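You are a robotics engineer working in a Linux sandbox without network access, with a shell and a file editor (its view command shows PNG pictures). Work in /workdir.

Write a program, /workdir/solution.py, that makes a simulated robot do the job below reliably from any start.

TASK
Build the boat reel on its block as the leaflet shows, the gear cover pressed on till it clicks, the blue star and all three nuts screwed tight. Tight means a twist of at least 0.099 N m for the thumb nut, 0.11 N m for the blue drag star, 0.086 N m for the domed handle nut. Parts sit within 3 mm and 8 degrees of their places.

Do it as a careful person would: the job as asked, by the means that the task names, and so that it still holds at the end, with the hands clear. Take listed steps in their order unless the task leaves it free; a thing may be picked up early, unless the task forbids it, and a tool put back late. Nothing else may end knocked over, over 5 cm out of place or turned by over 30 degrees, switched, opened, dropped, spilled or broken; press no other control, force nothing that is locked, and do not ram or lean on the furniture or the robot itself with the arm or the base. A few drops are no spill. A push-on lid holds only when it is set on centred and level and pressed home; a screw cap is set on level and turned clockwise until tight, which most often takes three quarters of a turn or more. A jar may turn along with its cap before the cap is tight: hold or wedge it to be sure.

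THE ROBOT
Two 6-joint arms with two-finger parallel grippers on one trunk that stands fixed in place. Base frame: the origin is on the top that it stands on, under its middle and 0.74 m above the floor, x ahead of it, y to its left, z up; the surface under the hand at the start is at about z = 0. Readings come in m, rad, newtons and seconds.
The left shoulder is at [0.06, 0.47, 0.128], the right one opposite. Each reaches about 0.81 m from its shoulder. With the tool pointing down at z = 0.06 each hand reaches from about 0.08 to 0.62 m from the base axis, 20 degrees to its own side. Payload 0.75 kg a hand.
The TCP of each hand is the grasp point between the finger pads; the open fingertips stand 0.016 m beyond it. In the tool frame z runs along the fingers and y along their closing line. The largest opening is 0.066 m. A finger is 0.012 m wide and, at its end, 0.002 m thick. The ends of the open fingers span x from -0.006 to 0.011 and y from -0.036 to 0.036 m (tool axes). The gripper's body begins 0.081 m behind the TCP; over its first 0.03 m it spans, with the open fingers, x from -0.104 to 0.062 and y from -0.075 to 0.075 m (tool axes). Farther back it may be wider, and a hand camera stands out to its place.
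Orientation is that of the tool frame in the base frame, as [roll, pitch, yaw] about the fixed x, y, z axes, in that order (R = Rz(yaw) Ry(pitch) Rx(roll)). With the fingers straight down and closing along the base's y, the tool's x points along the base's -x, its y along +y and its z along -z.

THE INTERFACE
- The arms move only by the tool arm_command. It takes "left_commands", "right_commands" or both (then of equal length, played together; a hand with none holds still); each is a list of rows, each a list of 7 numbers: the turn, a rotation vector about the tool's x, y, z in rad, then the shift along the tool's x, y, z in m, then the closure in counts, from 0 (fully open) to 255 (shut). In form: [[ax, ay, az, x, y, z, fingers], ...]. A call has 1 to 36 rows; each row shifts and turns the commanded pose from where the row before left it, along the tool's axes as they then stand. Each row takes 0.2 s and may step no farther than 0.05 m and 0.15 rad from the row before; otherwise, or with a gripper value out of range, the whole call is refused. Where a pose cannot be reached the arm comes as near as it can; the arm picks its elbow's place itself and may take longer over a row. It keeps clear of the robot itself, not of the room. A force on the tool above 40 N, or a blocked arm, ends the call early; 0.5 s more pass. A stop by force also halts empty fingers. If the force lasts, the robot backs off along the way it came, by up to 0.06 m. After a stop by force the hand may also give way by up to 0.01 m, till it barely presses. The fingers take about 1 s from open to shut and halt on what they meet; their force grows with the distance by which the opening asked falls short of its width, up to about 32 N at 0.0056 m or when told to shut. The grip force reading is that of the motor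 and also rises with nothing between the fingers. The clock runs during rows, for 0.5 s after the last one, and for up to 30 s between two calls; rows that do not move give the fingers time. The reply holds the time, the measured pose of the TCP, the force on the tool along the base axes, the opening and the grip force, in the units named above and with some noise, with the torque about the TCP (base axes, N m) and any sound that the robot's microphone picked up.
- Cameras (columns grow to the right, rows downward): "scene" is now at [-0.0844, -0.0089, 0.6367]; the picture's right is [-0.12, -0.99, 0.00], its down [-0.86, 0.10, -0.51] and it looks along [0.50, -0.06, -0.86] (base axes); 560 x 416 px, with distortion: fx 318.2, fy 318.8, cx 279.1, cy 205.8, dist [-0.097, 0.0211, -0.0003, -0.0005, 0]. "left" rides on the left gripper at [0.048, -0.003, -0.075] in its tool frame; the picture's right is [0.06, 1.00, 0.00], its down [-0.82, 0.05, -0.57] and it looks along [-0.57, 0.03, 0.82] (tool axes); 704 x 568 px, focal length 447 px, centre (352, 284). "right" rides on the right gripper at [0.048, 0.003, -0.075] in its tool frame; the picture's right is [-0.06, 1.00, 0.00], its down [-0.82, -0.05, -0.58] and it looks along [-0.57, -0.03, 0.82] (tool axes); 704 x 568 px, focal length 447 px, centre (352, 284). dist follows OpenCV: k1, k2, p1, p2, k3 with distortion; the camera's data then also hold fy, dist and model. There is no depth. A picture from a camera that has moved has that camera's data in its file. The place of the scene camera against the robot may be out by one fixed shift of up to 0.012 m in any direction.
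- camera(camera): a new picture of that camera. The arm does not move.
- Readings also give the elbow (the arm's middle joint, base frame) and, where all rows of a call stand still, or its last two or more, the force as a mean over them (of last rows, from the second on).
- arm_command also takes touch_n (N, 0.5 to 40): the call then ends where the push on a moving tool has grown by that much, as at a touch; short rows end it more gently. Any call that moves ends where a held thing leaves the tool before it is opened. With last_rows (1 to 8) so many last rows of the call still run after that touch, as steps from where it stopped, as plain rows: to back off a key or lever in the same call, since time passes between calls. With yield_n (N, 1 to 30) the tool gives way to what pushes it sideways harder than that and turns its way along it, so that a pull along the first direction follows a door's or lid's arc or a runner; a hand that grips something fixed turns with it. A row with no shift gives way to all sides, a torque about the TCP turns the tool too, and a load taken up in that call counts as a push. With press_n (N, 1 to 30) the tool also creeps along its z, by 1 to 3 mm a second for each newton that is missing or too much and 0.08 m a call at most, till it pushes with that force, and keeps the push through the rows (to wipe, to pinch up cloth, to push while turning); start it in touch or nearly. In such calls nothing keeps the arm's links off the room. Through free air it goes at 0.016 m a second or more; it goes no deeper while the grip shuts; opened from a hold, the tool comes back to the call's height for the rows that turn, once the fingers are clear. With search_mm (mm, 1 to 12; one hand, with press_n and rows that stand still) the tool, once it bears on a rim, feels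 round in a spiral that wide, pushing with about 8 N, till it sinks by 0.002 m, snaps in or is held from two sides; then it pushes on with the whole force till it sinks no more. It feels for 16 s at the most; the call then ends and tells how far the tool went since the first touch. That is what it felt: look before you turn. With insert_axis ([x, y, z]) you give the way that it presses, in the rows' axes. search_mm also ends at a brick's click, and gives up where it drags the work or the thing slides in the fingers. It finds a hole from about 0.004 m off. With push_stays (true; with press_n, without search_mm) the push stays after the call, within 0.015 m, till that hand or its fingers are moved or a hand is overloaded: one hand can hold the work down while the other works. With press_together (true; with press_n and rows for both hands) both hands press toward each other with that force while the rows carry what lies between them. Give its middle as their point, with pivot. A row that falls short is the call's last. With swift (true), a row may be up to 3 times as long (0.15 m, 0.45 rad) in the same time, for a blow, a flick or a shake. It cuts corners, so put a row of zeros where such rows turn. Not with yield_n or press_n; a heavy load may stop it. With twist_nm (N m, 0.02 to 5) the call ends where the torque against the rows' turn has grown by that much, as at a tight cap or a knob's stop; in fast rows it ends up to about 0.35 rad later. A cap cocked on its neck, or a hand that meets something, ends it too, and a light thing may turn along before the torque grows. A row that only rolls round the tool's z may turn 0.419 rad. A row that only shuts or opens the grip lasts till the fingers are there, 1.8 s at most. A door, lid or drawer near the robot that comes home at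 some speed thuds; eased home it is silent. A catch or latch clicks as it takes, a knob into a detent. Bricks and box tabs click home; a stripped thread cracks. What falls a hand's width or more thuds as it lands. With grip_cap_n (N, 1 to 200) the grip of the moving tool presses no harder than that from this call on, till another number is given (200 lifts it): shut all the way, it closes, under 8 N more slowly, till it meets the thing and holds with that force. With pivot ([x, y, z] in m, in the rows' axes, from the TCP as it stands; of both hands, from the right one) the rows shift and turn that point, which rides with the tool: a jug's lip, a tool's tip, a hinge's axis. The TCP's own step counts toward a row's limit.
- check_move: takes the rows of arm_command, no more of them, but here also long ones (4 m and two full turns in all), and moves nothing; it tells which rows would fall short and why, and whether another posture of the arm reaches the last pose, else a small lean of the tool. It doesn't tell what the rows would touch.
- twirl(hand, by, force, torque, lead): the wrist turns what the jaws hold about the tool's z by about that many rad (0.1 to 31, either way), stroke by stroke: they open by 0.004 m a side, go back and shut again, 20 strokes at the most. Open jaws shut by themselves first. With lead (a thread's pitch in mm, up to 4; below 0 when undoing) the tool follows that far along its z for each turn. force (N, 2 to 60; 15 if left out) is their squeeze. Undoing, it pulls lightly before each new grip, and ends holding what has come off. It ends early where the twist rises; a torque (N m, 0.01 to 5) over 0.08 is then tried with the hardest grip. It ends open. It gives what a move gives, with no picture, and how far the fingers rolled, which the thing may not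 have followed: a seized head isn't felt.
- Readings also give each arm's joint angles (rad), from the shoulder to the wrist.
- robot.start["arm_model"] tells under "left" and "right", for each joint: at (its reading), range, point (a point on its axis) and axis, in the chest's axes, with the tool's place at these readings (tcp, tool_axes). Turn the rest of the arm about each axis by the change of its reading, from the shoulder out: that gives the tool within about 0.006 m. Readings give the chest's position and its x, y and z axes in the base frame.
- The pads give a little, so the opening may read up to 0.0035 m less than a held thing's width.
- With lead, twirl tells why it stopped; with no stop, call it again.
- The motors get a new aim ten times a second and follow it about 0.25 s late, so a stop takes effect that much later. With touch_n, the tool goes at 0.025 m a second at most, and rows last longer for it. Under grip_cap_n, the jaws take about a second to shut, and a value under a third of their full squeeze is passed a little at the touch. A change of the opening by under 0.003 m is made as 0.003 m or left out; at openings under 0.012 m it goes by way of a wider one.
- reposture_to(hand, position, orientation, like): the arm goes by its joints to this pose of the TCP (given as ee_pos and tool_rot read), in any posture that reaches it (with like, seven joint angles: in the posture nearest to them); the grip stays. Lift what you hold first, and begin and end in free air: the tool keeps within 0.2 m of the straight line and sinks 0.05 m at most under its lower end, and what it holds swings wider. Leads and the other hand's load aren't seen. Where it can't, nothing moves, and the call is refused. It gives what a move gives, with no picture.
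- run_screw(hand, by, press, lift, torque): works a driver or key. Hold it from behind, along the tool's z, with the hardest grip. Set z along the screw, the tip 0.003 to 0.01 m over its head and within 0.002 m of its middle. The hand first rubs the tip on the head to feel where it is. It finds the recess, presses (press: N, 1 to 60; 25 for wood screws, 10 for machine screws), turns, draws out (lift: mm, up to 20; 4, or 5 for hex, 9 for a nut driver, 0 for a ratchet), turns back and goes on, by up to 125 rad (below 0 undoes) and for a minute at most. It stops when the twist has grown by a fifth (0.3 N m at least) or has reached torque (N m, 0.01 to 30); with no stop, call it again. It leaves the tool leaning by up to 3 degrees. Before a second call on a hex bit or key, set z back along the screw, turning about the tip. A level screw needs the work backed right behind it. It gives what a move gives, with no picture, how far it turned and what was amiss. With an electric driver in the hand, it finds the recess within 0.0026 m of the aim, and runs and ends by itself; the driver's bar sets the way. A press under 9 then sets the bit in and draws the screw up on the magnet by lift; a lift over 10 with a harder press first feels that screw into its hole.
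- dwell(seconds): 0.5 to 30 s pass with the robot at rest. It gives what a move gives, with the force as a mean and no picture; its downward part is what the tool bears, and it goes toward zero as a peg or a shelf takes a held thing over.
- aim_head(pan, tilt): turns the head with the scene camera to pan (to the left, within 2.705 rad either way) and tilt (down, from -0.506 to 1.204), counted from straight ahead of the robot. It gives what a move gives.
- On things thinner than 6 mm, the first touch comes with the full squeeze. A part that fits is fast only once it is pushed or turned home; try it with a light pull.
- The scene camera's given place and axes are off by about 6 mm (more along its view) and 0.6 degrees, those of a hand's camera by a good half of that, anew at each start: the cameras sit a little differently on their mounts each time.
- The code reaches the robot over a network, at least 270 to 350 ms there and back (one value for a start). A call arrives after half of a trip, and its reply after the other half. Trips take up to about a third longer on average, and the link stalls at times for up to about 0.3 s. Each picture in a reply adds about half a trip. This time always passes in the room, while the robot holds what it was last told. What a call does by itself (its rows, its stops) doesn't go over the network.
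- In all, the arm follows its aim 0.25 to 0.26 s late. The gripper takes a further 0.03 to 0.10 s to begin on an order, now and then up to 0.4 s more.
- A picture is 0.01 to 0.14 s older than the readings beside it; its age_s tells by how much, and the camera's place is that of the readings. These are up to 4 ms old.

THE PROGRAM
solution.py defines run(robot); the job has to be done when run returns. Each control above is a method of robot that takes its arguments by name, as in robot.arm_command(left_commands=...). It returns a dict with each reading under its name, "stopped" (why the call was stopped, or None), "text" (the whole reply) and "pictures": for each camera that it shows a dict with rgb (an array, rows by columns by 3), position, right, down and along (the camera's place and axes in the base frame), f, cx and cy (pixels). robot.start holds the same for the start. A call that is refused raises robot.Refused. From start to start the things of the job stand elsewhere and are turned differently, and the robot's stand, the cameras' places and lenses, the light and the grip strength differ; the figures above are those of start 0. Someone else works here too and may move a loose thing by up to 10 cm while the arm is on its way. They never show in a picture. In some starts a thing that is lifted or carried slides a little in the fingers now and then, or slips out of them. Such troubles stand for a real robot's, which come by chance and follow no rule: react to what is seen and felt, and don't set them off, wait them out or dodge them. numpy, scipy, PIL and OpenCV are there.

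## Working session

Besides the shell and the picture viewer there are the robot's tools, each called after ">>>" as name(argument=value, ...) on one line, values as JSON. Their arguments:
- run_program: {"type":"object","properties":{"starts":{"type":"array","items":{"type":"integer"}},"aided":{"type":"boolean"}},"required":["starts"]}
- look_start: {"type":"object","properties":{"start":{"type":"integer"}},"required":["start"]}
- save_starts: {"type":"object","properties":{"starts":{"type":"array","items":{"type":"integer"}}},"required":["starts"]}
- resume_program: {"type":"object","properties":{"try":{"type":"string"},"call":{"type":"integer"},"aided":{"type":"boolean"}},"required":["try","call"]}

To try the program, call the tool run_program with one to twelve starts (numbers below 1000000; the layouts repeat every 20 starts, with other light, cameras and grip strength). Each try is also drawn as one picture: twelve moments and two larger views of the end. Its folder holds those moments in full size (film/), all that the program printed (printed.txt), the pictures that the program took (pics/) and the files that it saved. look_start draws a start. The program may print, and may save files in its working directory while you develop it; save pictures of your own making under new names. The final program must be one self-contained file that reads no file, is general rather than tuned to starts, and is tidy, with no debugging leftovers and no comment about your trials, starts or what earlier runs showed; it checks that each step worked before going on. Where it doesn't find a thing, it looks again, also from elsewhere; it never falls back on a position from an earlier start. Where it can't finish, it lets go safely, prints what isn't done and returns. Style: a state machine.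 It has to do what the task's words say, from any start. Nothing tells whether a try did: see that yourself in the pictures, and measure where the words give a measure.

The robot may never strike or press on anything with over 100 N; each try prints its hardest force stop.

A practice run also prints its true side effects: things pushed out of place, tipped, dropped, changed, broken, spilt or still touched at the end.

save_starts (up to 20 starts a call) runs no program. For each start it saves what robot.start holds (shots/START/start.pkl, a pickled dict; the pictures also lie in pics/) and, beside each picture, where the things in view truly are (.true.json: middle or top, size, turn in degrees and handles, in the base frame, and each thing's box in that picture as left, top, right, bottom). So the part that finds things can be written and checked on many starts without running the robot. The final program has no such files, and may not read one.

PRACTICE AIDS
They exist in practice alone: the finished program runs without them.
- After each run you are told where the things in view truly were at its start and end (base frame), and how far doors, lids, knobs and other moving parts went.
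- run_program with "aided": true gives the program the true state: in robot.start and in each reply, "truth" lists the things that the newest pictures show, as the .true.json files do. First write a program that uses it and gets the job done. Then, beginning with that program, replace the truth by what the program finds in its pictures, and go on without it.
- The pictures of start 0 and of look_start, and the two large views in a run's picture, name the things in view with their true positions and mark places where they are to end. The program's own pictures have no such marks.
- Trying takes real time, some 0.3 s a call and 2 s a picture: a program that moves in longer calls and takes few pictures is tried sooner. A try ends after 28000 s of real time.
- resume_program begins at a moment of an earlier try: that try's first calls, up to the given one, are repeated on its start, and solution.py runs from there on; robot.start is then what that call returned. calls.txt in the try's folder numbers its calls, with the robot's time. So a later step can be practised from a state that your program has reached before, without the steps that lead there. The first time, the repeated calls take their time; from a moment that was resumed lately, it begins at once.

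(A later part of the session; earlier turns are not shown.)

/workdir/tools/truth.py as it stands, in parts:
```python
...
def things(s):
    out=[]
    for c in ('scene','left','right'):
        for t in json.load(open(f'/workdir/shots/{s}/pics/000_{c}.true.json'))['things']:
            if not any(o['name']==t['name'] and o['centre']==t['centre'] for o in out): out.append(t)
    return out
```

```bash
cd /workdir; cat src/52_kinds* src/55_plan*
```

```text
# ---------------------------------------------------------------- how each kind of part is held, and where it goes

LEANS = (0, -10, 10, -20, 20, -30, 30, -40, 40, 50)
SMALL_LEANS = (-3, 3, -5, 5, -7, 7)
TIPPING_LEANS = (-43, 47, -50, 90, -90, 130, 137, 140, -130, -133, -140, 180)
ROUND = 24


def rim_points(x0, x1, y0, y1, z, spacing):
    """Points round a level rectangle, in m; all is given in mm."""
    xs, ys = (np.linspace(a, b, math.ceil((b - a) / spacing) + 1) for a, b in ((x0, x1), (y0, y1)))
    return np.array([(x, y, z) for x in xs for y in ys if x in (xs[0], xs[-1]) or y in (ys[0], ys[-1])]) * MM


def finger_points(width, gap):
    """The room that the fingers need to close from gap to width, in the tool frame."""
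    one = np.vstack([rim_points(-2.6 - 0.358 * back, 7.6 + 0.2 * back, width * 500, gap * 500 + 2 + 0.447 * back,
                                16 - back, 5 + back / 5) for back in (0, 3, 7, 12, 18, 25, 33, 43, 55, 70)])
    return np.vstack([one, one * [1, -1, 1]])


HAND_POINTS = np.vstack(
    [rim_points(-28, 28, -75, 75, z, 15) for z in (-70, -95)] + [rim_points(-9, 9, -60, 60, -70, 15)]
    + [rim_points(-104, -28, -22, 22, z, 15) for z in (-85, -112, -140)]
    + [rim_points(36, 62, -20, 20, z, 14) for z in (-66, -100)]
    + [rim_points(-35, 35, -35, 35, z, 24) for z in (-130, -165, -200, -235)])


class Hold(Pose):
    """The tool's pose in a part's axes, with the width between the fingers and a cost for being insecure."""

    def __init__(self, point, R, pad, width, cost):
        super().__init__((np.array(point) - R @ pad) * MM, R)
        self.width, self.cost = width, cost


class Kind:
    """A kind of part. Lengths are given in mm.

    The fingers close across width at the point grip, along the part's y turned by each of sides, with
    their tips depth beyond it, or least at need. twins is the number of turns about z that leave the
    part the same.
    """

    def __init__(self, name, shape, width, grip, depth, least, twins=ROUND, sides=(0,), two_ended=False, torque=0.0):
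        self.name, self.shape, self.width, self.twins = name, shape, width * MM, twins
        self.grip, self.depth, self.least, self.sides = np.array(grip, float), depth, least, sides
        self.two_ended, self.torque = two_ended, torque
        self.height, self.radius = shape.skin[:, 2].max(), np.linalg.norm(shape.skin[:, :2], axis=1).max()
        self.rolls = twins == ROUND and self.height > 1.3 * self.radius
        self.fingers = finger_points(self.width, min(max(self.width, self.height * self.rolls) + 6 * MM, OPEN))
        leans = LEANS + SMALL_LEANS * bool(torque) + TIPPING_LEANS * bool(self.rolls)
        self.holds = [self._hold(side, lean, short) for side in sides for lean in leans for short in (0, 2)]

    def _hold(self, side, lean, short, aside=0.0, higher=0.0, spin=0.0):
        R = rot_z((side + spin) * DEG) @ DOWN @ rot_y(lean * DEG)
        middle = 0.5 if self.torque and abs(lean) < 15 else 2.5
        cost = 0.4 * short + 0.15 * aside ** 2 + 0.1 * higher ** 2 + abs(wrap(side, 90)) / 20
        return Hold(self.grip + higher * UP, R, [middle + aside, 0, 16 - self.depth + short], self.width, cost)

    def odd_holds(self, count=500):
        """Less usual holds, for a part in a tight spot: off the middle, shallow, or by its ends."""
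        rng, holds = np.random.default_rng(0), []
        for k in range(count):
            lean = rng.uniform(-180, 180) if self.rolls and k % 2 else rng.uniform(-45, 52)
            lying = 50 < abs(lean) < 130
            holds.append(self._hold(rng.choice(self.sides), lean, rng.uniform(0, self.depth - self.least), rng.uniform(-3, 3),
                                    rng.uniform(-3, 3) * lying, rng.uniform(-7.5, 7.5) * (self.twins == ROUND)))
            if self.rolls and k % 5 == 0:
                side, aside = rng.choice([1, -1]), rng.uniform(-3, 3)
                R = rot_z(rng.uniform(-0.8, 0.8)) @ np.array([[0, 0, 1], [side, 0, 0], [0, side, 0]])
                holds.append(Hold(self.height * 500 * UP, R, [2.5 + aside, 0, rng.uniform(11, 14)], self.height, 1 + 0.15 * aside ** 2))
        return holds

    def likenesses(self, pose):
        """The poses in which the part is the same as in this one. A round one gets its y level."""
        if self.twins == ROUND and pose.tilt > 2 * DEG:
            pose = pose * Pose(R=rot_z(math.atan2(pose.R[2, 1], pose.R[2, 0])))
        ends = [Pose()] + [Pose([0, 0, self.height], rot_y(math.pi))] * self.two_ended
        return [pose * end * Pose(R=rot_z(2 * math.pi * k / self.twins)) for end in ends for k in range(self.twins)]


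def make_kinds():
    return {kind.name: kind for kind in (
        Kind("spool", spool_shape(), 49.4, (0, 0, 32), 10, 5, two_ended=True),
        Kind("side plate", plate_shape(), 57.4, (0, -9, 4), 6, 2, twins=1, sides=(90, -90)),
        Kind("thumb nut", thumb_nut_shape(), 15.8, (0, 0, 9.5), 5, 0, torque=0.099),
        Kind("main gear", gear_shape(), 35.8, (0, 0, 6), 3.5, 0.5, two_ended=True),
        Kind("pinion", pinion_shape(), 12.8, (0, 0, 8), 4.5, 0, two_ended=True),
        Kind("black disc", black_disc_shape(), 30, (0, 0, 2), 3.5, 0.5, two_ended=True),
        Kind("steel disc", steel_disc_shape(), 30, (0, 0, 2), 3.5, 0.5, two_ended=True),
        Kind("gear cover", cover_shape(), 47, (0, 1, 16), 8, -1, twins=1, sides=(90, -90, 75, 105, -75, -105)),
        Kind("sleeve", sleeve_shape(), 13.8, (0, 0, 10.5), 4.5, 0, two_ended=True),
        Kind("drag star", star_shape(), 42.2, (0, -4.9, 4.5), 5.5, 2, twins=5, sides=(0, 180), torque=0.11),
        Kind("crank", crank_shape(), 17.6, (0, 0, 2), 3.5, 0.5, twins=2, sides=(90,)),
        Kind("domed nut", domed_nut_shape(), 15.8, (0, 0, 6), 3.5, 0.5, torque=0.086))}


class Seat:
    """Where a part goes: on a pin of the host, at (x, y, z) in the host's axes. Lengths are given in mm.

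    top is the height of the pin's end, and leave how far over the seat the part is let go or its thread starts.
    """

    def __init__(self, kind, host, x, y, z, top, leave):
        self.kind, self.host, self.point = kind, host, np.array([x, y, z]) * MM
        self.top, self.leave = (top - z) * MM, leave * MM


SEATS = (
    Seat("spool", "frame", 0, 0, 43.8, 106.6, 2),
    Seat("side plate", "frame", 0, 0, 84.5, 106.6, 1),
    Seat("thumb nut", "frame", 21.9, 23.7, 92.5, 102.3, 6),
    Seat("thumb nut", "frame", -21.9, 23.7, 92.5, 102.3, 6),
    Seat("main gear", "side plate", 0, -24.5, 8, 64, 2),
    Seat("pinion", "frame", 0, 0, 92.5, 106.6, 3),
    Seat("black disc", "side plate", 0, -24.5, 17, 64, 5),
    Seat("steel disc", "side plate", 0, -24.5, 21, 64, 3),
    Seat("gear cover", "side plate", 0, -24.5, 8, 64, 2),
    Seat("sleeve", "side plate", 0, -24.5, 25, 64, 4),
    Seat("drag star", "side plate", 0, -24.5, 41, 64, 8),
    Seat("crank", "side plate", 0, -24.5, 53.5, 64, 2),
    Seat("domed nut", "side plate", 0, -24.5, 57.5, 64, 4))
# ---------------------------------------------------------------- planning

REGRASP_COST = 4.0
HOVER = 0.035


def disc(radius):
    return cv2.getStructuringElement(cv2.MORPH_ELLIPSE, (2 * radius + 1, 2 * radius + 1))


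class Terrain:
    """The height of all that stands on the table, by the millimetre, grown by several margins."""

    CORNER, SIZE = np.array([-0.45, -0.68]), (900, 1360)

    def __init__(self, ground, bodies):
        self.heights = ground.copy()
        for body in bodies:
            points = body.pose(body.shape.skin)
            np.maximum.at(self.heights.reshape(-1), self.cells(points), points[:, 2].astype(np.float32))
        self.grown, last = {}, 0
        for margin in (1, 3, 6, 12):
            self.grown[margin] = cv2.dilate(self.grown.get(last, self.heights), disc(margin - last))
            last = margin

    @classmethod
    def bare(cls, base, leaflet):
        """The heights of the board with its stands, the leaflet behind it and the robot's own feet."""
        x, y = np.indices(cls.SIZE) + cls.CORNER[:, None, None] / MM
        heights = np.where((np.abs(x) <= 150) & (np.abs(y) <= 275), 14.0, 0.0)
        behind = leaflet.R[0, 0] * (x - leaflet.p[0] / MM) + leaflet.R[1, 0] * (y - leaflet.p[1] / MM)
        heights = np.maximum(heights, np.clip(1.95 * behind, 0, 270) * (np.abs(y) < 300))
        for cx, cy, half_x, half_y, top in STANDS:
            heights[(np.abs(x - cx) <= half_x) & (np.abs(y - cy) <= half_y)] = top
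        for foot, radius, top in (((0, 0, 0), 72, 20), ((0, 0, 0), 38, 600), (SHOULDER, 95, 260), (SHOULDER * [1, -1, 1], 95, 260)):
            centre = base(foot) / MM
            heights[np.hypot(x - centre[0], y - centre[1]) < radius] = top
        return (heights * MM).astype(np.float32)

    def cells(self, points):
        index = ((points[..., :2] - self.CORNER.astype(points.dtype)) * 1000 + 0.5).astype(np.int32)
        return np.clip(index[..., 0], 0, self.SIZE[0] - 1) * self.SIZE[1] + np.clip(index[..., 1], 0, self.SIZE[1] - 1)

    def headroom(self, points, p, R, margins):
        """For each margin and tool pose: how far the lowest of the tool's points is over the terrain."""
        world = points.astype(np.float32) @ R.astype(np.float32).transpose(0, 2, 1) + p.astype(np.float32)[:, None]
        cells = self.cells(world)
        return [(world[..., 2] - self.grown[margin].reshape(-1)[cells]).min(axis=1) for margin in margins]

    def crowding(self, fingers, p, R):
        """The cost of being near things at these tool poses; infinite at a collision."""
        costs = []
        for first in range(0, len(p), 500):
            some = slice(first, first + 500)
            at1, at3, at6 = self.headroom(fingers, p[some], R[some], (1, 3, 6))
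            hand6, hand12 = self.headroom(HAND_POINTS, p[some], R[some], (6, 12))
            cost = 1.5 * (at1 < 1.9 * MM) + 2.0 * (at3 < 0.5 * MM) + 0.7 * (at6 < 0) + 1.5 * (hand12 < 12 * MM)
            costs.append(np.where((at1 < 0.9 * MM) | (hand6 < 4 * MM), np.inf, cost))
        return np.concatenate(costs) if costs else np.zeros(0)

    def free_spots(self, radius, count=8):
        """Places on the board with room round them, spread over its middle."""
        free = cv2.distanceTransform((np.abs(self.heights - BOARD_TOP) < 1 * MM).astype(np.uint8), cv2.DIST_L2, 5) * MM
        grid = np.array([(x, y, BOARD_TOP) for x in np.arange(-0.09, 0.11, 0.008) for y in np.arange(-0.24, 0.241, 0.008)])
        room = free.reshape(-1)[self.cells(grid)] - radius
        worth = np.where(room > 12 * MM, np.minimum(room, 0.035) - 0.1 * np.abs(grid[:, 1]), -np.inf)
        spots = []
        while len(spots) < count and worth.max() > -np.inf:
            spots.append(grid[np.argmax(worth)])
            worth[np.linalg.norm(grid - spots[-1], axis=1) < 0.055] = -np.inf
        return spots


def approach(R):
    """The way up from a grip that keeps the fingers off the part: square to their closing line."""
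    return unit(UP - R[..., 1] * R[..., 2:, 1])


def strain(arm, p, R, care):
    """The cost of the arm's posture: a stretched arm is inexact, and joints need room."""
    room, bend = arm.room(p, R), arm.joints_for(p, R)[..., 2]
    cost = care * (np.maximum(1.3 - bend, 0) / 0.3) ** 2 + 0.5 * np.maximum(1 - room / 0.06, 0) ** 2
    return np.where(room > 0.004, cost, np.inf)


def hold_costs(arm, terrain, kind, poses, holds, rise=HOVER, care=0.5, upright=0.0):
    """The cost of holding a part at each of the poses (rows) by each of the holds (columns), and rising from there."""
    part_p, part_R = np.array([pose.p for pose in poses]), np.array([pose.R for pose in poses])
    R = (part_R[:, None] @ np.array([hold.R for hold in holds])).reshape(-1, 3, 3)
    p = (part_p[:, None] + np.array([hold.p for hold in holds]) @ part_R.transpose(0, 2, 1)).reshape(-1, 3)
    lean, cost = np.arccos(np.clip(-R[:, 2, 2], -1, 1)), np.full(len(p), np.inf)
    k = np.flatnonzero((lean < 54 * DEG) & (np.abs(R[:, 2, 1]) < 0.48))
    high = p[k] + rise * approach(R[k])
    cost[k] = (np.maximum(strain(arm, p[k], R[k], care), strain(arm, high, R[k], care * (rise != HOVER)))
               + (lean[k] / (35 * DEG)) ** 2 + upright * (lean[k] / (4 * DEG)) ** 2 + 8 * R[k, 2, 1] ** 2)
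    k = np.flatnonzero(cost < 60)
    cost[k] += terrain.crowding(kind.fingers, p[k], R[k])
    k = np.flatnonzero((cost < 60) & (np.abs(R[:, 2, 1]) > 0.05))
    cost[k] += terrain.crowding(kind.fingers, p[k] + 0.6 * HOVER * approach(R[k]), R[k])
    return np.where(cost < 60, cost, np.inf).reshape(len(poses), len(holds))


class Plan:
    """The cheapest way to bring a part to its seat: straight, or by setting it down and taking it anew."""

    def __init__(self, arms, terrain, kind, seat, place, straight=True):
        self.arms, self.terrain, self.kind, self.seat, self.straight = arms, terrain, kind, seat, straight
        spins = ROUND if kind.torque else kind.twins
        self.seats = [place * Pose(R=rot_z(2 * math.pi * k / spins)) for k in range(spins)]
        self.stages, self.stage_values = [], np.zeros(0)

    def _seat_costs(self, arm, holds):
        return hold_costs(arm, self.terrain, self.kind, [pose.shifted(self.seat.leave * UP) for pose in self.seats], holds,
                          self.seat.top - self.seat.leave + 8 * MM, care=2.0, upright=bool(self.kind.torque))

    def _onward(self, arm, holds):
        """The cost of the rest of the way, for each seat and stage (rows) and each hold (columns)."""
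        costs = self._seat_costs(arm, holds) + (0 if self.straight else np.inf)
        if not self.stages:
            return costs
        return np.vstack([costs, hold_costs(arm, self.terrain, self.kind, self.stages, holds) + self.stage_values[:, None]])

    def _add_stages(self, tipped):
        """Work out, for places where the part could be set down, what it costs to go on from there."""
        kind, groups = self.kind, []
        for n, spot in enumerate(self.terrain.free_spots(kind.radius)):
            for k in range(12):
                ways = [(Pose(), 0 if kind.twins == ROUND else k)]
                if tipped and kind.rolls:
                    lying = Pose([-kind.height / 2, 0, kind.radius], rot_y(math.pi / 2))
                    ways += [(lying, 20 + k), (lying * Pose(R=rot_z(math.pi)), 20 + k)]
                    ways += [(Pose(kind.height * UP, rot_y(math.pi)), 40)] * (kind.name == "thumb nut")
                self.stages += [Pose(spot, rot_z(k * 30 * DEG)) * way for way, _ in ways]
                groups += [50 * n + group for _, group in ways]
        if not self.stages:
            return
        costs = [hold_costs(arm, self.terrain, kind, self.stages, kind.holds) for arm in self.arms]
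        onward = [self._seat_costs(arm, kind.holds).min(axis=0) for arm in self.arms]
        own = np.array([hold.cost for hold in kind.holds])
        for _ in range(4):
            best = np.full(max(groups) + 1, np.inf)
            for cost, rest in zip(costs, onward):
                np.minimum.at(best, groups, (cost + own + rest).min(axis=1))
            self.stage_values = best[groups] + REGRASP_COST
            onward = [np.minimum(rest, (cost + self.stage_values[:, None]).min(axis=0)) for cost, rest in zip(costs, onward)]

    def _best_grasp(self, likenesses, holds, shun):
        options = [(np.inf, None)]
        for arm in self.arms:
            picks = hold_costs(arm, self.terrain, self.kind, likenesses, holds) + [hold.cost for hold in holds]
            for R in (R for shunned_arm, R in shun if shunned_arm is arm):
                alike = np.einsum("lij,hij->lh", [like.R.T @ R for like in likenesses], [hold.R for hold in holds]) > 2.85
                picks += 4.0 * alike
            usable = [k for k in np.argsort(picks.min(axis=0))[:80] if np.isfinite(picks[:, k].min())]
            if usable:
                totals = picks[:, usable].min(axis=0) + self._onward(arm, [holds[k] for k in usable]).min(axis=0)
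                k = usable[np.argmin(totals)]
                options.append((totals.min(), (arm, likenesses[np.argmin(picks[:, k])], holds[k], picks[:, k].min())))
        return min(options, key=lambda option: option[0])

    def grasp(self, pose, shun=()):
        """The arm, a likeness of the part's pose and the hold on that; or None. Tool poses like those in shun cost more."""
        likenesses = self.kind.likenesses(pose)
        self.cost, best = self._best_grasp(likenesses, self.kind.holds, shun)
        if self.cost > REGRASP_COST + 1:
            self._add_stages(tipped=pose.tilt > 60 * DEG)
            self.cost, best = self._best_grasp(likenesses, self.kind.holds, shun)
        if best is None or best[3] > 5:
            self.cost, best = min((self.cost, best), self._best_grasp(likenesses, self.kind.odd_holds(), shun),
                                  key=lambda option: option[0])
        return best and best[:3]

    def destination(self, arm, hold):
        """Where to bring the part that the arm holds so: the pose, and whether that is its seat; or None."""
        costs = self._onward(arm, [hold])[:, 0]
        if costs.min() > REGRASP_COST + 3 and not self.stages:
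            self._add_stages(tipped=hold.R[2, 2] > -0.6)
            costs = self._onward(arm, [hold])[:, 0]
        best = np.argmin(costs)
        return ((self.seats + self.stages)[best], best < len(self.seats)) if np.isfinite(costs[best]) else None


def route(arm, terrain, goal, points):
    """Joint readings that lead the tool up, over everything with these of its points, and down to goal."""
    end = arm.joints_for(goal.p, goal.R)
    count = math.ceil(max(np.abs((end - arm.q) * [20, 20, 16, 10, 10, 8]).max(), 1))
    plain = [arm.pose_at(q) for q in np.linspace(arm.q, end, count + 1)]
    R = np.array([pose.R for pose in plain])
    shoulder = arm.base.value(SHOULDER * [1, arm.mirror, 1])
    wrists = np.array([pose.p for pose in plain]) - HAND * R[:, :, 2] - shoulder
    reach, lifts = np.maximum(np.linalg.norm(wrists, axis=1), 0.58), np.zeros(count + 1)
    for _ in range(4):
        height = wrists[:, 2] + lifts
        inward = np.minimum(np.sqrt(np.maximum(reach ** 2 - height ** 2, 0)) / np.linalg.norm(wrists[:, :2], axis=1), 1)
        p = shoulder + np.c_[wrists[:, :2] * inward[:, None], height] + HAND * R[:, :, 2]
        lack = 12 * MM - terrain.headroom(points, p, R, (12,))[0]
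        if lack.max() < 1 * MM:
            break
        needs = maximum_filter1d(lifts + np.clip(lack, 0, 0.12), 3)
        lifts = np.minimum(np.maximum.accumulate(needs), np.maximum.accumulate(needs[::-1])[::-1])
    across = np.clip(arm.joints_for(p, R), JOINTS_LOW - 0.1, JOINTS_HIGH)
    across[:, 5] = np.linspace(arm.q[5], end[5], count + 1)
    rise = arm.line(arm.q, arm.pose_at(across[0]), 0.025, False) if lifts[0] > 1 * MM else []
    return rise + list(across[1:]) + arm.line(across[-1], goal, 0.02, True)
```

```bash
cd /workdir; cat src/60_cell*; for f in dev/lib.py dev/harness.py dev/x1.py dev/x2.py dev/job.py dev/truthpose.py dev/t_plan.py dev/t3.py solution.py tools/L.py tools/truth.py; do echo "#### $f"; cat $f; done
```

```text
# ---------------------------------------------------------------- the work place

class Trouble(Exception):
    """A step did not work."""


def level(yaw):
    """The tool pointing down, turned about the vertical."""
    return rot_z(yaw) @ DOWN


def board_in(view):
    """The pose of the board in a view from the head, or None."""
    cues = colour_cues(cv2.blur(view.rgb, (3, 3)))
    pixels = np.stack(np.meshgrid(np.arange(view.width), np.arange(view.height)), -1)
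    places = view.on_level(pixels, BOARD_TOP)
    near = (places[..., 0] > 0.02) & (places[..., 0] < 0.6) & (np.abs(places[..., 1]) < 0.45)
    if near.sum() < 1000:
        return None
    low, high = np.percentile(cues[near, BLUE], [30, 90])
    blue = cv2.morphologyEx((near & (cues[..., BLUE] > (low + high) / 2)).astype(np.uint8), cv2.MORPH_OPEN, np.ones((5, 5)))
    count, labels, stats, _ = cv2.connectedComponentsWithStats(blue)
    if count < 2:
        return None
    flat = places[labels == 1 + np.argmax(stats[1:, cv2.CC_STAT_AREA])][:, :2]
    centre, size, angle = cv2.minAreaRect(flat.astype(np.float32))
    if abs(max(size) - 0.545) > 0.04 or abs(min(size) - 0.295) > 0.04:
        return None
    return Pose([*centre, 0], rot_z(wrap(angle * DEG + (size[0] > size[1]) * math.pi / 2, math.pi)))


class Cell:
    """The robot and what it knows of its surroundings, in the board's axes."""

    def __init__(self, robot):
        self.robot, self.belief = robot, Belief()
        self.arms, self.things = {}, {}

    def find_board(self):
        """Spread the arms, look down with the head and set up the board's axes."""
        self.arms = {side: Arm(self.robot, side, self.belief, Pose()) for side in ("left", "right")}
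        for arm in self.arms.values():
            self.park(arm)
        for pan, tilt in ((0, 1.1), (0.15, 1.0), (-0.15, 1.2)):
            self.robot.aim_head(pan=pan, tilt=tilt)
            view = View(self.robot.camera(camera="scene")["pictures"]["scene"])
            board = board_in(view)
            if board:
                break
        else:
            raise Trouble("the board is not to be seen")
        self.base = board.inv()
        for arm in self.arms.values():
            arm.base.value = self.base
        self.board = Placed(self.belief, board_shape(), Pose(), [0.0] * 6)
        self.frame = Placed(self.belief, frame_shape(), Pose(SPINDLE), [0.2 * MM, 0.2 * MM, 0, 0, 0, 0.1 * DEG])
        self.head = Placed(self.belief, None, self.base * view.pose, [10 * MM] * 3 + [1 * DEG] * 3)
        return view

    def park(self, arm):
        arm.go(arm.base.value * Pose([0.32, -0.47 * arm.mirror, 0.24], DOWN), pace=0.04)

    def bodies(self):
        return [self.board, self.frame, *self.things.values()]

    def look(self, arm):
        """Take a picture with the hand's camera and fit what is known to it."""
        view = arm.picture()
        bodies = self.bodies()
        view.support = dict(zip(bodies, self.belief.absorb(view, arm.camera, bodies)))
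        return view

    def calibrate(self, arm):
        """Learn where the camera sits on the hand and what the joints' readings are off by."""
        out = -arm.mirror
        arm.go(Pose([0.0, out * 0.12, 0.24], level(arm.mirror * 1.2)), pace=0.04)
        view = arm.picture()
        free, view.free = view.free, np.ones_like(view.free)
        self.belief.absorb(view, arm.camera, [arm.fingers], widest=18)
        view = arm.picture()
        self.belief.lock_on(view, arm.camera, self.bodies())
        self.belief.absorb(view, arm.camera, self.bodies())
        for x, y, z, yaw in ((-0.03, 0.07, 0.19, 1.2), (-0.04, 0.04, 0.17, 2.4), (-0.04, 0.03, 0.16, 0.0),
                             (0.04, 0.12, 0.12, 2.0), (-0.05, 0.15, 0.1, 1.4)):
            arm.go(Pose([x, out * y, z], level(arm.mirror * yaw)))
            self.look(arm)
            if z == 0.19:
                arm.learn_friction()
#### dev/lib.py
"""Loads the parts of the program into one namespace for offline work."""
import glob,os,json,pickle,sys
for _f in sorted(glob.glob('/workdir/src/*.py')): exec(compile(open(_f).read(),_f,'exec'))
from PIL import Image
np.set_printoptions(precision=2,suppress=True,linewidth=220,legacy="1.25")
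def loadpic(png):
    d=json.load(open(png[:-4]+'.json')); d['rgb']=np.array(Image.open(png).convert('RGB')); return d
def draw(view,edges,scale=2,crop=None,spread=1.0):
    im=np.clip(view.rgb,0,255).astype(np.uint8).copy(); im[~view.free]//=2
    x0,y0,x1,y1=crop or (0,0,view.width,view.height)
    im=cv2.resize(im[y0:y1,x0:x1],None,fx=scale,fy=scale,interpolation=cv2.INTER_CUBIC)
    for e in edges:
        if not len(e.points): continue
        m,w,world,_=e.match(view.pose,e.body.pose,spread)
        px=view.project(world)[0]
        for p,ww in zip(px,w/np.maximum(e.weights,1e-6)):
            c=((p-[x0,y0]+0.5)*scale-0.5)*16
            cv2.circle(im,(int(c[0]),int(c[1])),16,(0,255,0) if ww>0.5 else (255,0,255),-1,cv2.LINE_AA,4)
    return im
def tile(ims,cols,out='/workdir/pics/m.png'):
    h=max(i.shape[0] for i in ims);w=max(i.shape[1] for i in ims)
    W=np.zeros((h*((len(ims)+cols-1)//cols),w*cols,3),np.uint8)
    for k,i in enumerate(ims): W[k//cols*h:k//cols*h+i.shape[0],k%cols*w:k%cols*w+i.shape[1]]=i
    Image.fromarray(W).save(out)
def label(im,t): cv2.putText(im,str(t),(3,14),cv2.FONT_HERSHEY_SIMPLEX,0.5,(255,255,0),1,cv2.LINE_AA); return im
def ortho(view,pose,x0,x1,y0,y1,z,s=6,grid=10,gamma=0.7):
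    """Top view in a part's axes (mm): picture right = -y, up = +x."""
    Y,X=np.meshgrid(np.arange(y1,y0,-1/s),np.arange(x1,x0,-1/s))
    P=pose(np.stack([X,Y,np.full_like(X,z)],-1)*MM)
    im=view.sample(view.project(P)[0]); im=(255*(np.clip(im,0,255)/255)**gamma).astype(np.uint8).copy()
    for x in range(int(np.ceil(x0/grid))*grid,int(x1)+1,grid):
        cv2.putText(im,str(x),(0,int((x1-x)*s)+3),0,0.35,(255,255,0))
        for y in range(int(np.ceil(y0/grid))*grid,int(y1)+1,grid): cv2.circle(im,(int(round((y1-y)*s)),int(round((x1-x)*s))),1,(0,255,0),-1)
    for y in range(int(np.ceil(y0/grid))*grid,int(y1)+1,grid): cv2.putText(im,str(y),(int((y1-y)*s)-8,im.shape[0]-3),0,0.35,(255,255,0))
    return im
def plot(series,title='',w=560,h=260,lines=False):
    """series: list of (x,y[,colour])"""
    im=np.full((h,w,3),255,np.uint8); X=np.concatenate([s[0] for s in series]);Y=np.concatenate([s[1] for s in series])
    x0,x1,y0,y1=X.min(),X.max()+1e-9,Y.min(),Y.max()+1e-9
    fx=lambda x:int(40+(x-x0)/(x1-x0)*(w-50)); fy=lambda y:int(h-18-(y-y0)/(y1-y0)*(h-30))
    def ticks(a,b):
        s=10**np.floor(np.log10((b-a)/3)); s*=[1,2,5,10][np.searchsorted([1.5,3,7],(b-a)/5/s)]; return np.arange(np.ceil(a/s)*s,b,s)
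    for t in ticks(x0,x1): cv2.line(im,(fx(t),0),(fx(t),h-16),(220,)*3); cv2.putText(im,'%g'%round(t,6),(fx(t)-8,h-4),0,.35,(0,0,0))
    for t in ticks(y0,y1): cv2.line(im,(36,fy(t)),(w,fy(t)),(220,)*3); cv2.putText(im,'%g'%round(t,6),(2,fy(t)+3),0,.35,(0,0,0))
    for k,s in enumerate(series):
        c=[(200,0,0),(0,0,220),(0,150,0),(200,120,0),(150,0,150),(0,150,150)][k%6]; P=[(fx(a),fy(b)) for a,b in zip(s[0],s[1])]
        for p in P: cv2.circle(im,p,2,c,-1)
        if lines: cv2.polylines(im,[np.array(P)],False,c,1,cv2.LINE_AA)
    cv2.putText(im,title,(44,12),0,.45,(0,0,0)); return im
#### dev/harness.py
"""Development only: records all calls, replays them offline."""
import pickle, copy, numpy as np, cv2, os
def pack(r):
    r=dict(r)
    if r.get('pictures'): r['pictures']={k:dict(v,rgb=cv2.imencode('.png',np.ascontiguousarray(v['rgb']),[cv2.IMWRITE_PNG_COMPRESSION,1])[1]) for k,v in r['pictures'].items()}
    return r
def unpack(r):
    r=dict(r)
    if r.get('pictures'): r['pictures']={k:dict(v,rgb=cv2.imdecode(v['rgb'],1)) for k,v in r['pictures'].items()}
    return r
class Recorder:
    def __init__(s,robot,name='rec.pkl'):
        s._r=robot; s.start=robot.start; s.Refused=robot.Refused; s._f=open(name,'wb'); s.n=0; s.note('start',{},pack(robot.start))
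    def note(s,name,kw,r): pickle.dump((name,kw,r),s._f); s._f.flush()
    def __getattr__(s,name):
        if name.startswith('_'): raise AttributeError(name)
        def f(**kw):
            r=getattr(s._r,name)(**kw); s.n+=1; s.note(name,kw,pack(r)); return r
        return f
    def __reduce__(s): return (str,('robot',))
def records(path):
    f=open(path,'rb')
    while True:
        try: yield pickle.load(f)
        except EOFError: return
class End(Exception): pass
class Replay:
    """Gives back the recorded replies; calls are matched by name in order."""
    class Refused(Exception): pass
        s.L=[l for l in records(path) if l[0]!='note']; s.start=unpack(s.L[0][2]); s.n=0
    def note(s,*a): pass
    def __getattr__(s,name):
        if name.startswith('_'): raise AttributeError(name)
        def f(**kw):
            if s.n+1>=len(s.L): raise End()
            if name=='camera':
                while s.L[s.n+1][0]!='camera':
                    s.n+=1
                    if s.n+1>=len(s.L): raise End()
            elif s.L[s.n+1][0]=='camera':
                return next(l[2] for l in s.L[s.n::-1] if l[0]!='camera')
            s.n+=1; return unpack(s.L[s.n][2])
        return f
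    def __reduce__(s): return (str,('robot',))
#### dev/x1.py
def setup(robot):
    cell=Cell(robot); v=cell.find_board(); cell.scene=v
    cell.things['plate']=Placed(cell.belief,plate_shape(),Pose([0,.1895,.021]),[1*MM,1*MM,.3*MM,.1*DEG,.1*DEG,1*DEG])
    return cell
def true_things(robot):
    T=robot.camera(camera='scene')['truth']
    T=T['things'] if isinstance(T,dict) else T
    B=np.array([t for t in T if t['name']=='steel drag disc'][0]['centre'])*[1,1,0]-[.085,0,0]
    return [dict(t,centre=np.array(t['centre'])-B) for t in T]
def explore(robot):
    cell=setup(robot); T=true_things(robot); out=[]
    for arm in cell.arms.values():
        cell.calibrate(arm)
        arm.go(Pose(arm.pose.p*[1,1,0]+[0,0,.2],arm.pose.R))
        for t in sorted(T,key=lambda t:t['centre'][1]):
            c=t['centre']
            if t['name'].startswith('boat') or (c[1]>0.01)!=(arm.side=='left') or c[0]>0.13: continue
            top=t['foot_top_z'][1]; n=0
            far=np.abs(c[:2]-[-.06,0]).max()>0.125 and np.abs(c[:2]-[0,.165]).max()>0.1
            for yaw,lean in ((0.1,0),(1.6,0.45 if far else 0),(3.1,0),(-1.2,0)):
                for tilt in (0,.15,.3,.45):
                    R=rot_y(tilt)@level(arm.mirror*yaw)@rot_y(-lean)
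                    g=Pose(c*[1,1,0]+[0,0,top]-R[:,2]*(0.045 if far else 0.06),R)
                    if arm.room(g.p,g.R)>0.01 and arm.room(g.p+[0,0,.05],g.R)>0.01: break
                else: continue
                if not far and g.p[2]<0.1: g.p[2]=0.1
                h=max(g.p[2]+0.02,0.13)
                arm.go(Pose([*arm.pose.p[:2],h],arm.pose.R),Pose([*g.p[:2],h],g.R),g)
                view=cell.look(arm); out.append((t,arm.side,robot.n,(view.pose.p,view.pose.R),view.free))
        arm.go(Pose(arm.pose.p*[1,1,0]+[0,0,.15],arm.pose.R)); cell.park(arm)
        pickle.dump(out,open('views.pkl','wb'))
#### dev/x2.py
exec(open('/workdir/dev/x1.py').read())
SH={'spool with yellow line':('spool',spool_shape),'steel pinion':('pinion',pinion_shape),'brass main gear':('gear',gear_shape),'black drag disc':('black',black_disc_shape),'steel drag disc':('steel',steel_disc_shape),'brass spacer sleeve':('sleeve',sleeve_shape),'crank handle':('crank',crank_shape),'thumb nut':('nut',thumb_nut_shape),'black gear cover':('cover',cover_shape),'blue drag star':('star',star_shape),'domed handle nut':('dome',domed_nut_shape)}
def seed(cell,T):
    for t in T:
        if t['name'] not in SH: continue
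        n,b=SH[t['name']]
        if n in cell.things: n+='2'
        p=t['centre'].copy(); p[2]=t['foot_top_z'][0]; yaw=0
        if n=='cover': yaw=t['yaw']*DEG+math.pi/2; p-=rot_z(yaw)@[0,.0056,0]
        if n=='star': p[1]+=.002
        cell.things[n]=Placed(cell.belief,b(),Pose(p,rot_z(yaw)),[1.2*MM,1.2*MM,.3*MM,.2*DEG,.2*DEG,2*DEG if n in('cover','star','crank') else 0])
def save(cell,name):
    n=cell.robot.n+getattr(cell,'n0',0); cell.saved_n=n
    pickle.dump(cell,open(f'/workdir/ck/{name}.pkl','wb')); print('== checkpoint',name,'call',n,os.getcwd())
def load(robot,name):
    cell=pickle.load(open(f'/workdir/ck/{name}.pkl','rb')); cell.robot=robot; cell.n0=cell.saved_n
    for a in cell.arms.values(): a.robot=robot
    return cell
SHOTS=[]
def look(cell,arm,tag='',focus=None):
    before=arm.pose; pb=focus.place.value if focus else None
    v=cell.look(arm); bs=cell.bodies()
    im=draw(v,[Edges(v,b,bs,3) for b in bs],scale=1); label(im,tag); SHOTS.append(im); Image.fromarray(im).save(f'L{len(SHOTS):03d}.jpg',quality=92)
    print(f'  look {len(SHOTS)} {tag}: arm moved',(arm.pose.minus(before)[:3]*1e3),('part moved %s support %.2f/%d'%(focus.place.value.minus(pb)*([1e3]*3+[1/DEG]*3),*v.support[focus]) if focus else ''))
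    return v
def st(arm,tag,part=None):
    r=arm.reply; s=arm.side
    print(f'  {tag}: t={r["t"]:.0f} tcp',arm.pose.p*1e3,'gap %.1f f %.1f'%(arm.gap*1e3,r[s+'_finger_force']),'F',np.array(r[s+'_ft_force']),r['stopped'] or '',('part %s tilt %.1f yaw %.1f'%(part.pose.p*1e3,part.pose.tilt/DEG,part.pose.yaw/DEG) if part else ''))
def travel(arm,goal,h=0.19):
    h=max(h,goal.p[2]); arm.go(Pose([*arm.pose.p[:2],max(h,arm.pose.p[2])],arm.pose.R),Pose([*goal.p[:2],h],goal.R),goal)
def pick(cell,arm,part,R,tip_z,width,cap=200,off=(0,0,0),spare=0.016,tx=0.0025):
    G=lambda up=0: Pose(part.pose(off)+UP*(tip_z+up)-R@[tx,0,TIP],R)
    arm.grip(min(width+spare,OPEN),0)
    travel(arm,G(0.05)); look(cell,arm,'hover',part)
    arm.go(G(0.022)); look(cell,arm,'near',part)
    arm.go(G()); look(cell,arm,'at',part); print('  settled',arm.settle(G(),(0,0,TIP),0.5*MM,4),(G().p-arm.pose.p)*1e3)
    arm.grip(0,2,grip_cap_n=cap); st(arm,'gripped',part)
    cell.belief.loosen(part.place,[.7*MM]*3+[1.5*DEG]*2+[0]); part.hand_to(arm)
    look(cell,arm,'gripped',part)
    arm.go(arm.pose.shifted(UP*0.03)); cell.belief.loosen(part.place,[.3*MM]*3+[1*DEG]*2+[0]); look(cell,arm,'lifted',part); st(arm,'lifted',part)
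def above(cell,arm,part,seat,gap_z,R=None,h=0.19):
    """Brings the part's origin to seat + gap_z, upright, the tool turned like R."""
    def G(up):
        Rt=arm.pose.R if R is None else R
        Rp=Rt@part.place.value.R; Rt=turn_between(Rp[:,2],UP)@Rt
        return Pose(seat()+UP*up-Rt@part.place.value.p,Rt)
    travel(arm,G(gap_z+0.012),h); look(cell,arm,'over',part)
    arm.go(G(gap_z)); look(cell,arm,'over2',part); print('  settled',arm.settle(G(gap_z),part.place.value.p,0.3*MM,5)); look(cell,arm,'over3',part)
    print('  settled',arm.settle(G(gap_z),part.place.value.p,0.3*MM,5)); st(arm,'above',part)
    return G
def release(cell,arm,part,gap,up=0.04):
    arm.grip(gap,1); part.hand_to(None); cell.belief.loosen(part.place,[.5*MM,.5*MM,2*MM,2*DEG,2*DEG,0]); st(arm,'released',part)
    arm.go(arm.pose.shifted(UP*up)); look(cell,arm,'left',part); st(arm,'left',part)
def extra(arm): print('    |'+'\n    |'.join(l for l in arm.reply['text'].split('\n') if not l.startswith(('left_','right_','t:','chest','head')) and 'joints allow' not in l))
def resync(arm,up=0.03):
    """Rise, then set the commanded pose anew."""
    arm.go(arm.pose.shifted(UP*up),free=False); qa=inverse(arm.mirror,arm.aim.p,arm.aim.R); print('  lag after rising',(qa-arm.q)*1e3)
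    goal=forward(arm.mirror,arm.q)[0].shifted(UP*.01)
    r=arm.robot.reposture_to(hand=arm.side,position=goal.p.tolist(),orientation=Rotation.from_matrix(goal.R).as_euler('xyz').tolist()); arm.take_in(r); arm.aim=goal; extra(arm)
    print('  lag after reposture',(inverse(arm.mirror,goal.p,goal.R)-arm.q)*1e3,'bias',arm.bias*1e3,'t',r['t'])
def search(arm,part,n=6,mm=3):
    arm.send([[0]*6+[arm.closure]]*2,press_n=n,search_mm=mm,insert_axis=(arm.pose.R.T@-UP).tolist()); st(arm,'search',part); extra(arm)
def leaned(arm,p,yaw,need=0.02):
    """The least lean toward the trunk with which the waist has room."""
    for t in np.arange(0,15,0.5)*DEG:
        R=rot_y(-t)@level(yaw)
        if arm.room(p-R@[0,0,TIP],R)>need: print('  lean',t/DEG); return R
    print('  no lean found'); return level(yaw)
#### dev/job.py
def job(robot):
    cell=Cell(robot); arm=Arm(robot,'left',cell.belief,Pose()); cell.arms={'left':arm}; cell.park(arm)
    rng=np.random.default_rng(0); out=[]; shown=0
    while len(out)<500:
        zone=len(out)%3
        p=np.array([[rng.uniform(.03,.25),rng.uniform(.2,.42),rng.uniform(.005,.06)],[rng.uniform(.03,.2),rng.uniform(-.02,.2),rng.uniform(.005,.06)],[rng.uniform(.14,.2),rng.uniform(-.05,.08),rng.uniform(.09,.17)]][zone])
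        R=level(rng.uniform(-4,4))@rot_y(rng.choice([0,rng.uniform(-.8,.8)])); g=Pose(p-R[:,2]*TIP,R); q=inverse(-1,g.p,g.R)
        if np.minimum(q-JOINTS_LOW,JOINTS_HIGH-q).min()<0: continue
        rows=[]; a=arm.aim
        for b in (g.shifted(UP*.1),g):
            d=a.inv()*b; rows.append([*map(float,rotvec(d.R)),*map(float,d.p),0]); a=b
        t=robot.check_move(left_commands=rows)['text']; out.append((g.p,g.R,q,t))
        if 'every' not in t and shown<6: print(t); shown+=1
    pickle.dump(out,open('/workdir/dev/reach.pkl','wb'))
#### dev/truthpose.py
NAMES={'spool with yellow line':'spool','steel pinion':'pinion','brass main gear':'main gear','black drag disc':'black disc','steel drag disc':'steel disc','brass spacer sleeve':'sleeve','crank handle':'crank','thumb nut':'thumb nut','black gear cover':'gear cover','blue drag star':'drag star','domed handle nut':'domed nut','side plate':'side plate'}
def true_pose(t,kind,B=np.zeros(3)):
    """Roughly, from the truth's rounded figures."""
    c=np.array(t['centre'])-B; n=kind.name; yaw=t['yaw']*DEG+math.pi/2; tilt=t['tilt']*DEG
    mid={'side plate':[0,-.0112,.032],'gear cover':[0,.0062,.011],'drag star':[0,-.002,.0045],'crank':[0,0,.0135]}.get(n,[0,0,kind.height/2])
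    if tilt>2.5: R=rot_x(math.pi)
    elif tilt>1: R=rot_z(yaw-math.pi/2)@rot_x(math.pi/2)
    elif tilt>.05:
        out=np.array([0,np.sign(c[1]),0]) if abs(c[1])-.275>abs(c[0])-.15 else np.array([np.sign(c[0]),0,0])
        R=rot(np.cross(UP,out)*tilt)@rot_z(yaw)
    else: R=rot_z(yaw)
    p=c-R@mid
    if tilt<.05: p[2]=t['foot_top_z'][0]
    return Pose(p,R)
#### dev/t_plan.py
import sys,time; sys.path.insert(0,'/workdir/dev'); sys.path.insert(0,'/workdir/tools')
from lib import *
from truth import things
exec(open('/workdir/dev/truthpose.py').read())
K=make_kinds()
class R0: start=pickle.load(open('/workdir/shots/0/start.pkl','rb'))
def trial(s,seed,verbose=True):
    rng=np.random.default_rng(seed); T=things(s); B=np.array([t for t in T if t['name']=='steel drag disc'][0]['centre'])*[1,1,0]-[.085,0,0]
    bel=Belief(); arms=[Arm(R0,side,bel,Pose(-B)) for side in('left','right')]
    for a in arms: a.offsets.value=rng.normal(size=6)*np.array([1.3,1,1.2,3,1.8,3])*DEG
    l=([t for t in T if 'leaflet' in t['name']]+[dict(centre=B+[.289,0,0],yaw=-90)])[0]; ground=Terrain.bare(Pose(-B),Pose(np.array(l['centre'])-B-[.0965,0,0],rot_z((l['yaw']+90)*DEG))); frame=Body(frame_shape(),Pose(SPINDLE)); parts=[]
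    for t in T:
        if t['name'] in NAMES: k=K[NAMES[t['name']]]; b=Body(k.shape,true_pose(t,k,B)); b.kind=k; b.done=False; parts.append(b)
    out=[]; worst=0
    place=lambda seat:Pose(SPINDLE)*Pose([0,0,.0845*(seat.host!='frame')])*Pose(seat.point)
    built=[Body(K[seat.kind].shape,place(seat)) for seat in SEATS]
    for part in parts:
        if np.linalg.norm((part.pose.p-SPINDLE)[:2])<.15 and part.kind.rolls or part.kind.name=='gear cover':
            n=[seat.kind for seat in SEATS].index(part.kind.name); rest=[frame]+[p for p in parts if p is not part]
            late=Plan(arms,Terrain(ground,rest+built[:n]),part.kind,SEATS[n],place(SEATS[n])); late.grasp(part.pose)
            if late.cost>8:
                now=Plan(arms,Terrain(ground,rest),part.kind,SEATS[n],place(SEATS[n]),False); g=now.grasp(part.pose)
                if now.cost<late.cost-1: part.pose=now.destination(g[0],g[2])[0]; out.append('EARLY %s %.0f/%.0f'%(part.kind.name,now.cost,late.cost))
    for seat in SEATS:
        part=next(p for p in parts if p.kind.name==seat.kind and not p.done); host=frame if seat.host=='frame' else next(p for p in parts if p.kind.name==seat.host)
        txt=''
        for n in range(5):
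            ter=Terrain(ground,[frame]+[p for p in parts if p is not part]); plan=Plan(arms,ter,part.kind,seat,host.pose*Pose(seat.point))
            g=plan.grasp(part.pose)
            if not g: txt+=' NO GRASP'; break
            arm,like,hold=g; d=plan.destination(arm,hold); lean=lambda P:round(math.acos(-(P*hold).R[2,2])/DEG)
            if not d: txt+=' NO DEST'; break
            txt+=' %s%d>%d'%(arm.side[0],lean(like),lean(d[0]))+('[%.0f]'%plan.cost if n==0 else ''); part.pose=d[0]; worst=max(worst,plan.cost)
            if d[1]: txt+='b%.1f'%(arm.joints_for((d[0]*hold).p+seat.top*UP,(d[0]*hold).R)[2]-.196); break
        else: txt+=' LOOP'
        part.pose=host.pose*Pose(seat.point); part.done=True; out+=[seat.kind.split()[0][:5]+txt]*bool(txt.count('>')!=1 or plan.cost>6)
    print(s,' | '.join(out))
t0=time.time()
for s in eval(sys.argv[1]): trial(s,s+int(sys.argv[2]))
print(time.time()-t0)
#### dev/t3.py
import sys; sys.argv=['','[]','0']
exec(open('/workdir/dev/t_plan.py').read())
def diag(s,name,near):
    T=things(s); B=np.array([t for t in T if t['name']=='steel drag disc'][0]['centre'])*[1,1,0]-[.085,0,0]
    bel=Belief(); arms=[Arm(R0,side,bel,Pose(-B)) for side in('left','right')]
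    l=([t for t in T if 'leaflet' in t['name']]+[dict(centre=B+[.289,0,0],yaw=-90)])[0]; ground=Terrain.bare(Pose(-B),Pose(np.array(l['centre'])-B-[.0965,0,0],rot_z((l['yaw']+90)*DEG)))
    parts=[(K[NAMES[t['name']]],true_pose(t,K[NAMES[t['name']]],B)) for t in T if t['name'] in NAMES]
    kind,pose=min([p for p in parts if p[0].name==name],key=lambda p:np.linalg.norm((p[1].p+B)[:2]*1e3-near))
    ter=Terrain(ground,[Body(frame_shape(),Pose(SPINDLE))]+[Body(k.shape,p) for k,p in parts if p is not pose])
    print(s,name,(pose.p*1e3),pose.R[:,2])
    for arm in arms:
        G=[l*h for l in kind.likenesses(pose) for h in kind.holds]; p=np.array([g.p for g in G]);R=np.array([g.R for g in G])
        k=np.flatnonzero((-R[:,2,2]>math.cos(54*DEG))&(abs(R[:,2,1])<.48)); p,R=p[k],R[k]
        k=np.flatnonzero((arm.room(p,R)>.004)&(arm.room(p+HOVER*UP,R)>.004)); p,R=p[k],R[k]
        if not len(k): continue
        f=ter.headroom(kind.fingers,p,R,(1,))[0]; h=ter.headroom(HAND_POINTS,p,R,(6,))[0]
        print('  ',arm.side,'reach',len(k),'fingers ok',(f>.0009).sum(),'hand ok',(h>.004).sum(),'both',((f>.0009)&(h>.004)).sum())
        for i in np.argsort(-np.minimum(f,h-.003))[:3]:
            W=Pose(p[i],R[i])(HAND_POINTS); j=(W[:,2]-ter.grown[6].reshape(-1)[ter.cells(W)]).argmin()
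            print('     z',R[i][:,2],'x',R[i][:,0],'f %.1f h %.1f'%(f[i]*1e3,h[i]*1e3),'hand pt',HAND_POINTS[j]*1e3,'at',(W[j]+B)*1e3)
diag(3,'domed nut',[93,-78]); diag(4,'domed nut',[91,-26]); diag(6,'thumb nut',[80,319]); diag(8,'thumb nut',[59,273]); diag(13,'sleeve',[397,-97])
#### solution.py
import sys; sys.path.insert(0,'/workdir/dev')
import lib, harness
exec(open('/workdir/dev/x2.py').read(),lib.__dict__)
exec(open('/workdir/dev/job.py').read(),lib.__dict__)
def run(robot):
    sys.stdout=open('log.txt','w',buffering=1)
    lib.job(harness.Recorder(robot))
#### tools/L.py
import sys,glob; from PIL import Image
run=sys.argv[1]; d=sorted(glob.glob(f'/workdir/runs/{run}*'))[-1]; ns=[int(a) for a in sys.argv[2:]]
ims=[Image.open(f'{d}/L{n:03d}.jpg').crop((102,60,602,500)) for n in ns]; c=min(len(ims),3); W=Image.new('RGB',(500*c,440*((len(ims)+c-1)//c)))
for k,i in enumerate(ims): W.paste(i,(k%c*500,k//c*440))
W.save('/workdir/pics/m.png')
#### tools/truth.py
import json
def things(s):
    out=[]
    for c in ('scene','left','right'):
        for t in json.load(open(f'/workdir/shots/{s}/pics/000_{c}.true.json'))['things']:
            if not any(o['name']==t['name'] and o['centre']==t['centre'] for o in out): out.append(t)
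    return out
```

View /workdir/start0/pics/000_scene.png

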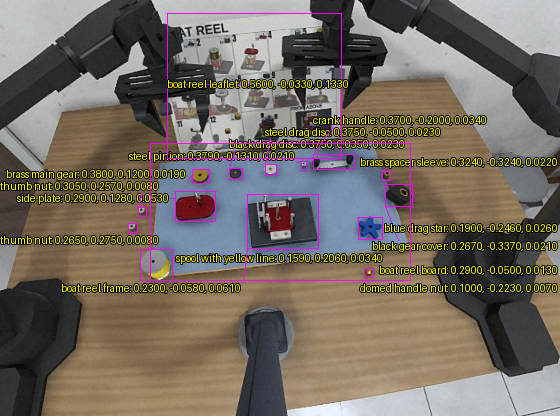

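```bash
cd /workdir; ls; ls pics runs shots; python - <<'E'
import sys; sys.path.insert(0,'tools')
from truth import things
for t in things(5): print(t)
E
```

```text
ck
dev
pics
runs
shots
solution.py
src
start0
tools
pics:
m.png
m1.png
m2.png

runs:
002_start1
003_start0
004_start3
005_start19
005_start2
006_start3
007_start2
008_start2
009_start2
010_start2
010_start3
011_start0
012_start19
012_start2
012_start5
013_start19
013_start5
014_start5
015_start5
016_start5
017_start11
018_start11

shots:
0
1
10
11
12
13
14
15
16
17
18
19
2
3
4
5
6
7
8
9
{'name': 'spool with yellow line', 'centre': [0.234, 0.262, 0.02], 'size': [0.049, 0.049, 0.04], 'yaw': 136.0, 'tilt': 0, 'foot_top_z': [0.0, 0.04], 'box': [207, 198, 226, 219]}
{'name': 'side plate', 'centre': [0.29, 0.128, 0.053], 'size': [0.086, 0.057, 0.064], 'yaw': -90.0, 'tilt': 0, 'foot_top_z': [0.021, 0.085], 'box': [249, 189, 279, 210]}
{'name': 'steel pinion', 'centre': [0.412, -0.086, 0.021], 'size': [0.013, 0.013, 0.013], 'yaw': -72.0, 'tilt': 0, 'foot_top_z': [0.014, 0.027]}
{'name': 'brass main gear', 'centre': [0.38, 0.12, 0.019], 'size': [0.036, 0.036, 0.009], 'yaw': -90.0, 'tilt': 0, 'foot_top_z': [0.014, 0.023], 'box': [268, 174, 280, 185]}
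{'name': 'black drag disc', 'centre': [0.375, 0.035, 0.023], 'size': [0.03, 0.03, 0.004], 'yaw': -90.0, 'tilt': 0, 'foot_top_z': [0.021, 0.025], 'box': [295, 180, 305, 188]}
{'name': 'steel drag disc', 'centre': [0.375, -0.05, 0.023], 'size': [0.03, 0.03, 0.004], 'yaw': -90.0, 'tilt': 0, 'foot_top_z': [0.021, 0.025], 'box': [321, 185, 331, 193]}
{'name': 'brass spacer sleeve', 'centre': [0.272, -0.231, 0.022], 'size': [0.014, 0.014, 0.016], 'yaw': -118.0, 'tilt': 0, 'foot_top_z': [0.014, 0.03], 'box': [381, 225, 387, 231]}
{'name': 'crank handle', 'centre': [0.37, -0.2, 0.034], 'size': [0.098, 0.017, 0.026], 'yaw': -90.0, 'tilt': 0, 'foot_top_z': [0.021, 0.048], 'box': [358, 189, 392, 203]}
{'name': 'thumb nut', 'centre': [0.3, 0.215, 0.022], 'size': [0.016, 0.016, 0.015], 'yaw': 178.0, 'tilt': 0, 'foot_top_z': [0.014, 0.029], 'box': [235, 190, 241, 197]}
{'name': 'thumb nut', 'centre': [0.426, 0.076, 0.022], 'size': [0.016, 0.016, 0.015], 'yaw': -134.0, 'tilt': 0, 'foot_top_z': [0.014, 0.029], 'box': [287, 166, 292, 173]}
{'name': 'black gear cover', 'centre': [0.096, -0.22, 0.011], 'size': [0.06, 0.047, 0.022], 'yaw': -29.0, 'tilt': 0, 'foot_top_z': [0.0, 0.022], 'box': [369, 276, 390, 300]}
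{'name': 'blue drag star', 'centre': [0.19, -0.246, 0.026], 'size': [0.049, 0.051, 0.009], 'yaw': -90.0, 'tilt': 0, 'foot_top_z': [0.021, 0.03], 'box': [381, 246, 400, 265]}
{'name': 'domed handle nut', 'centre': [0.428, -0.219, 0.021], 'size': [0.016, 0.016, 0.014], 'yaw': 153.0, 'tilt': 0, 'foot_top_z': [0.014, 0.028], 'box': [375, 182, 382, 189]}
{'name': 'boat reel frame', 'centre': [0.23, -0.058, 0.061], 'size': [0.14, 0.104, 0.093], 'yaw': -90.0, 'tilt': 0, 'foot_top_z': [0.014, 0.107], 'box': [296, 206, 350, 252]}
{'name': 'boat reel board', 'centre': [0.29, -0.05, 0.013], 'size': [0.55, 0.3, 0.025], 'yaw': -90.0, 'tilt': 0, 'foot_top_z': [0.0, 0.025], 'box': [219, 162, 418, 282]}
{'name': 'boat reel leaflet', 'centre': [0.561, -0.103, 0.133], 'size': [0.42, 0.193, 0.265], 'yaw': -91.0, 'tilt': 0, 'foot_top_z': [0.0, 0.265], 'box': [283, 66, 434, 186]}
```

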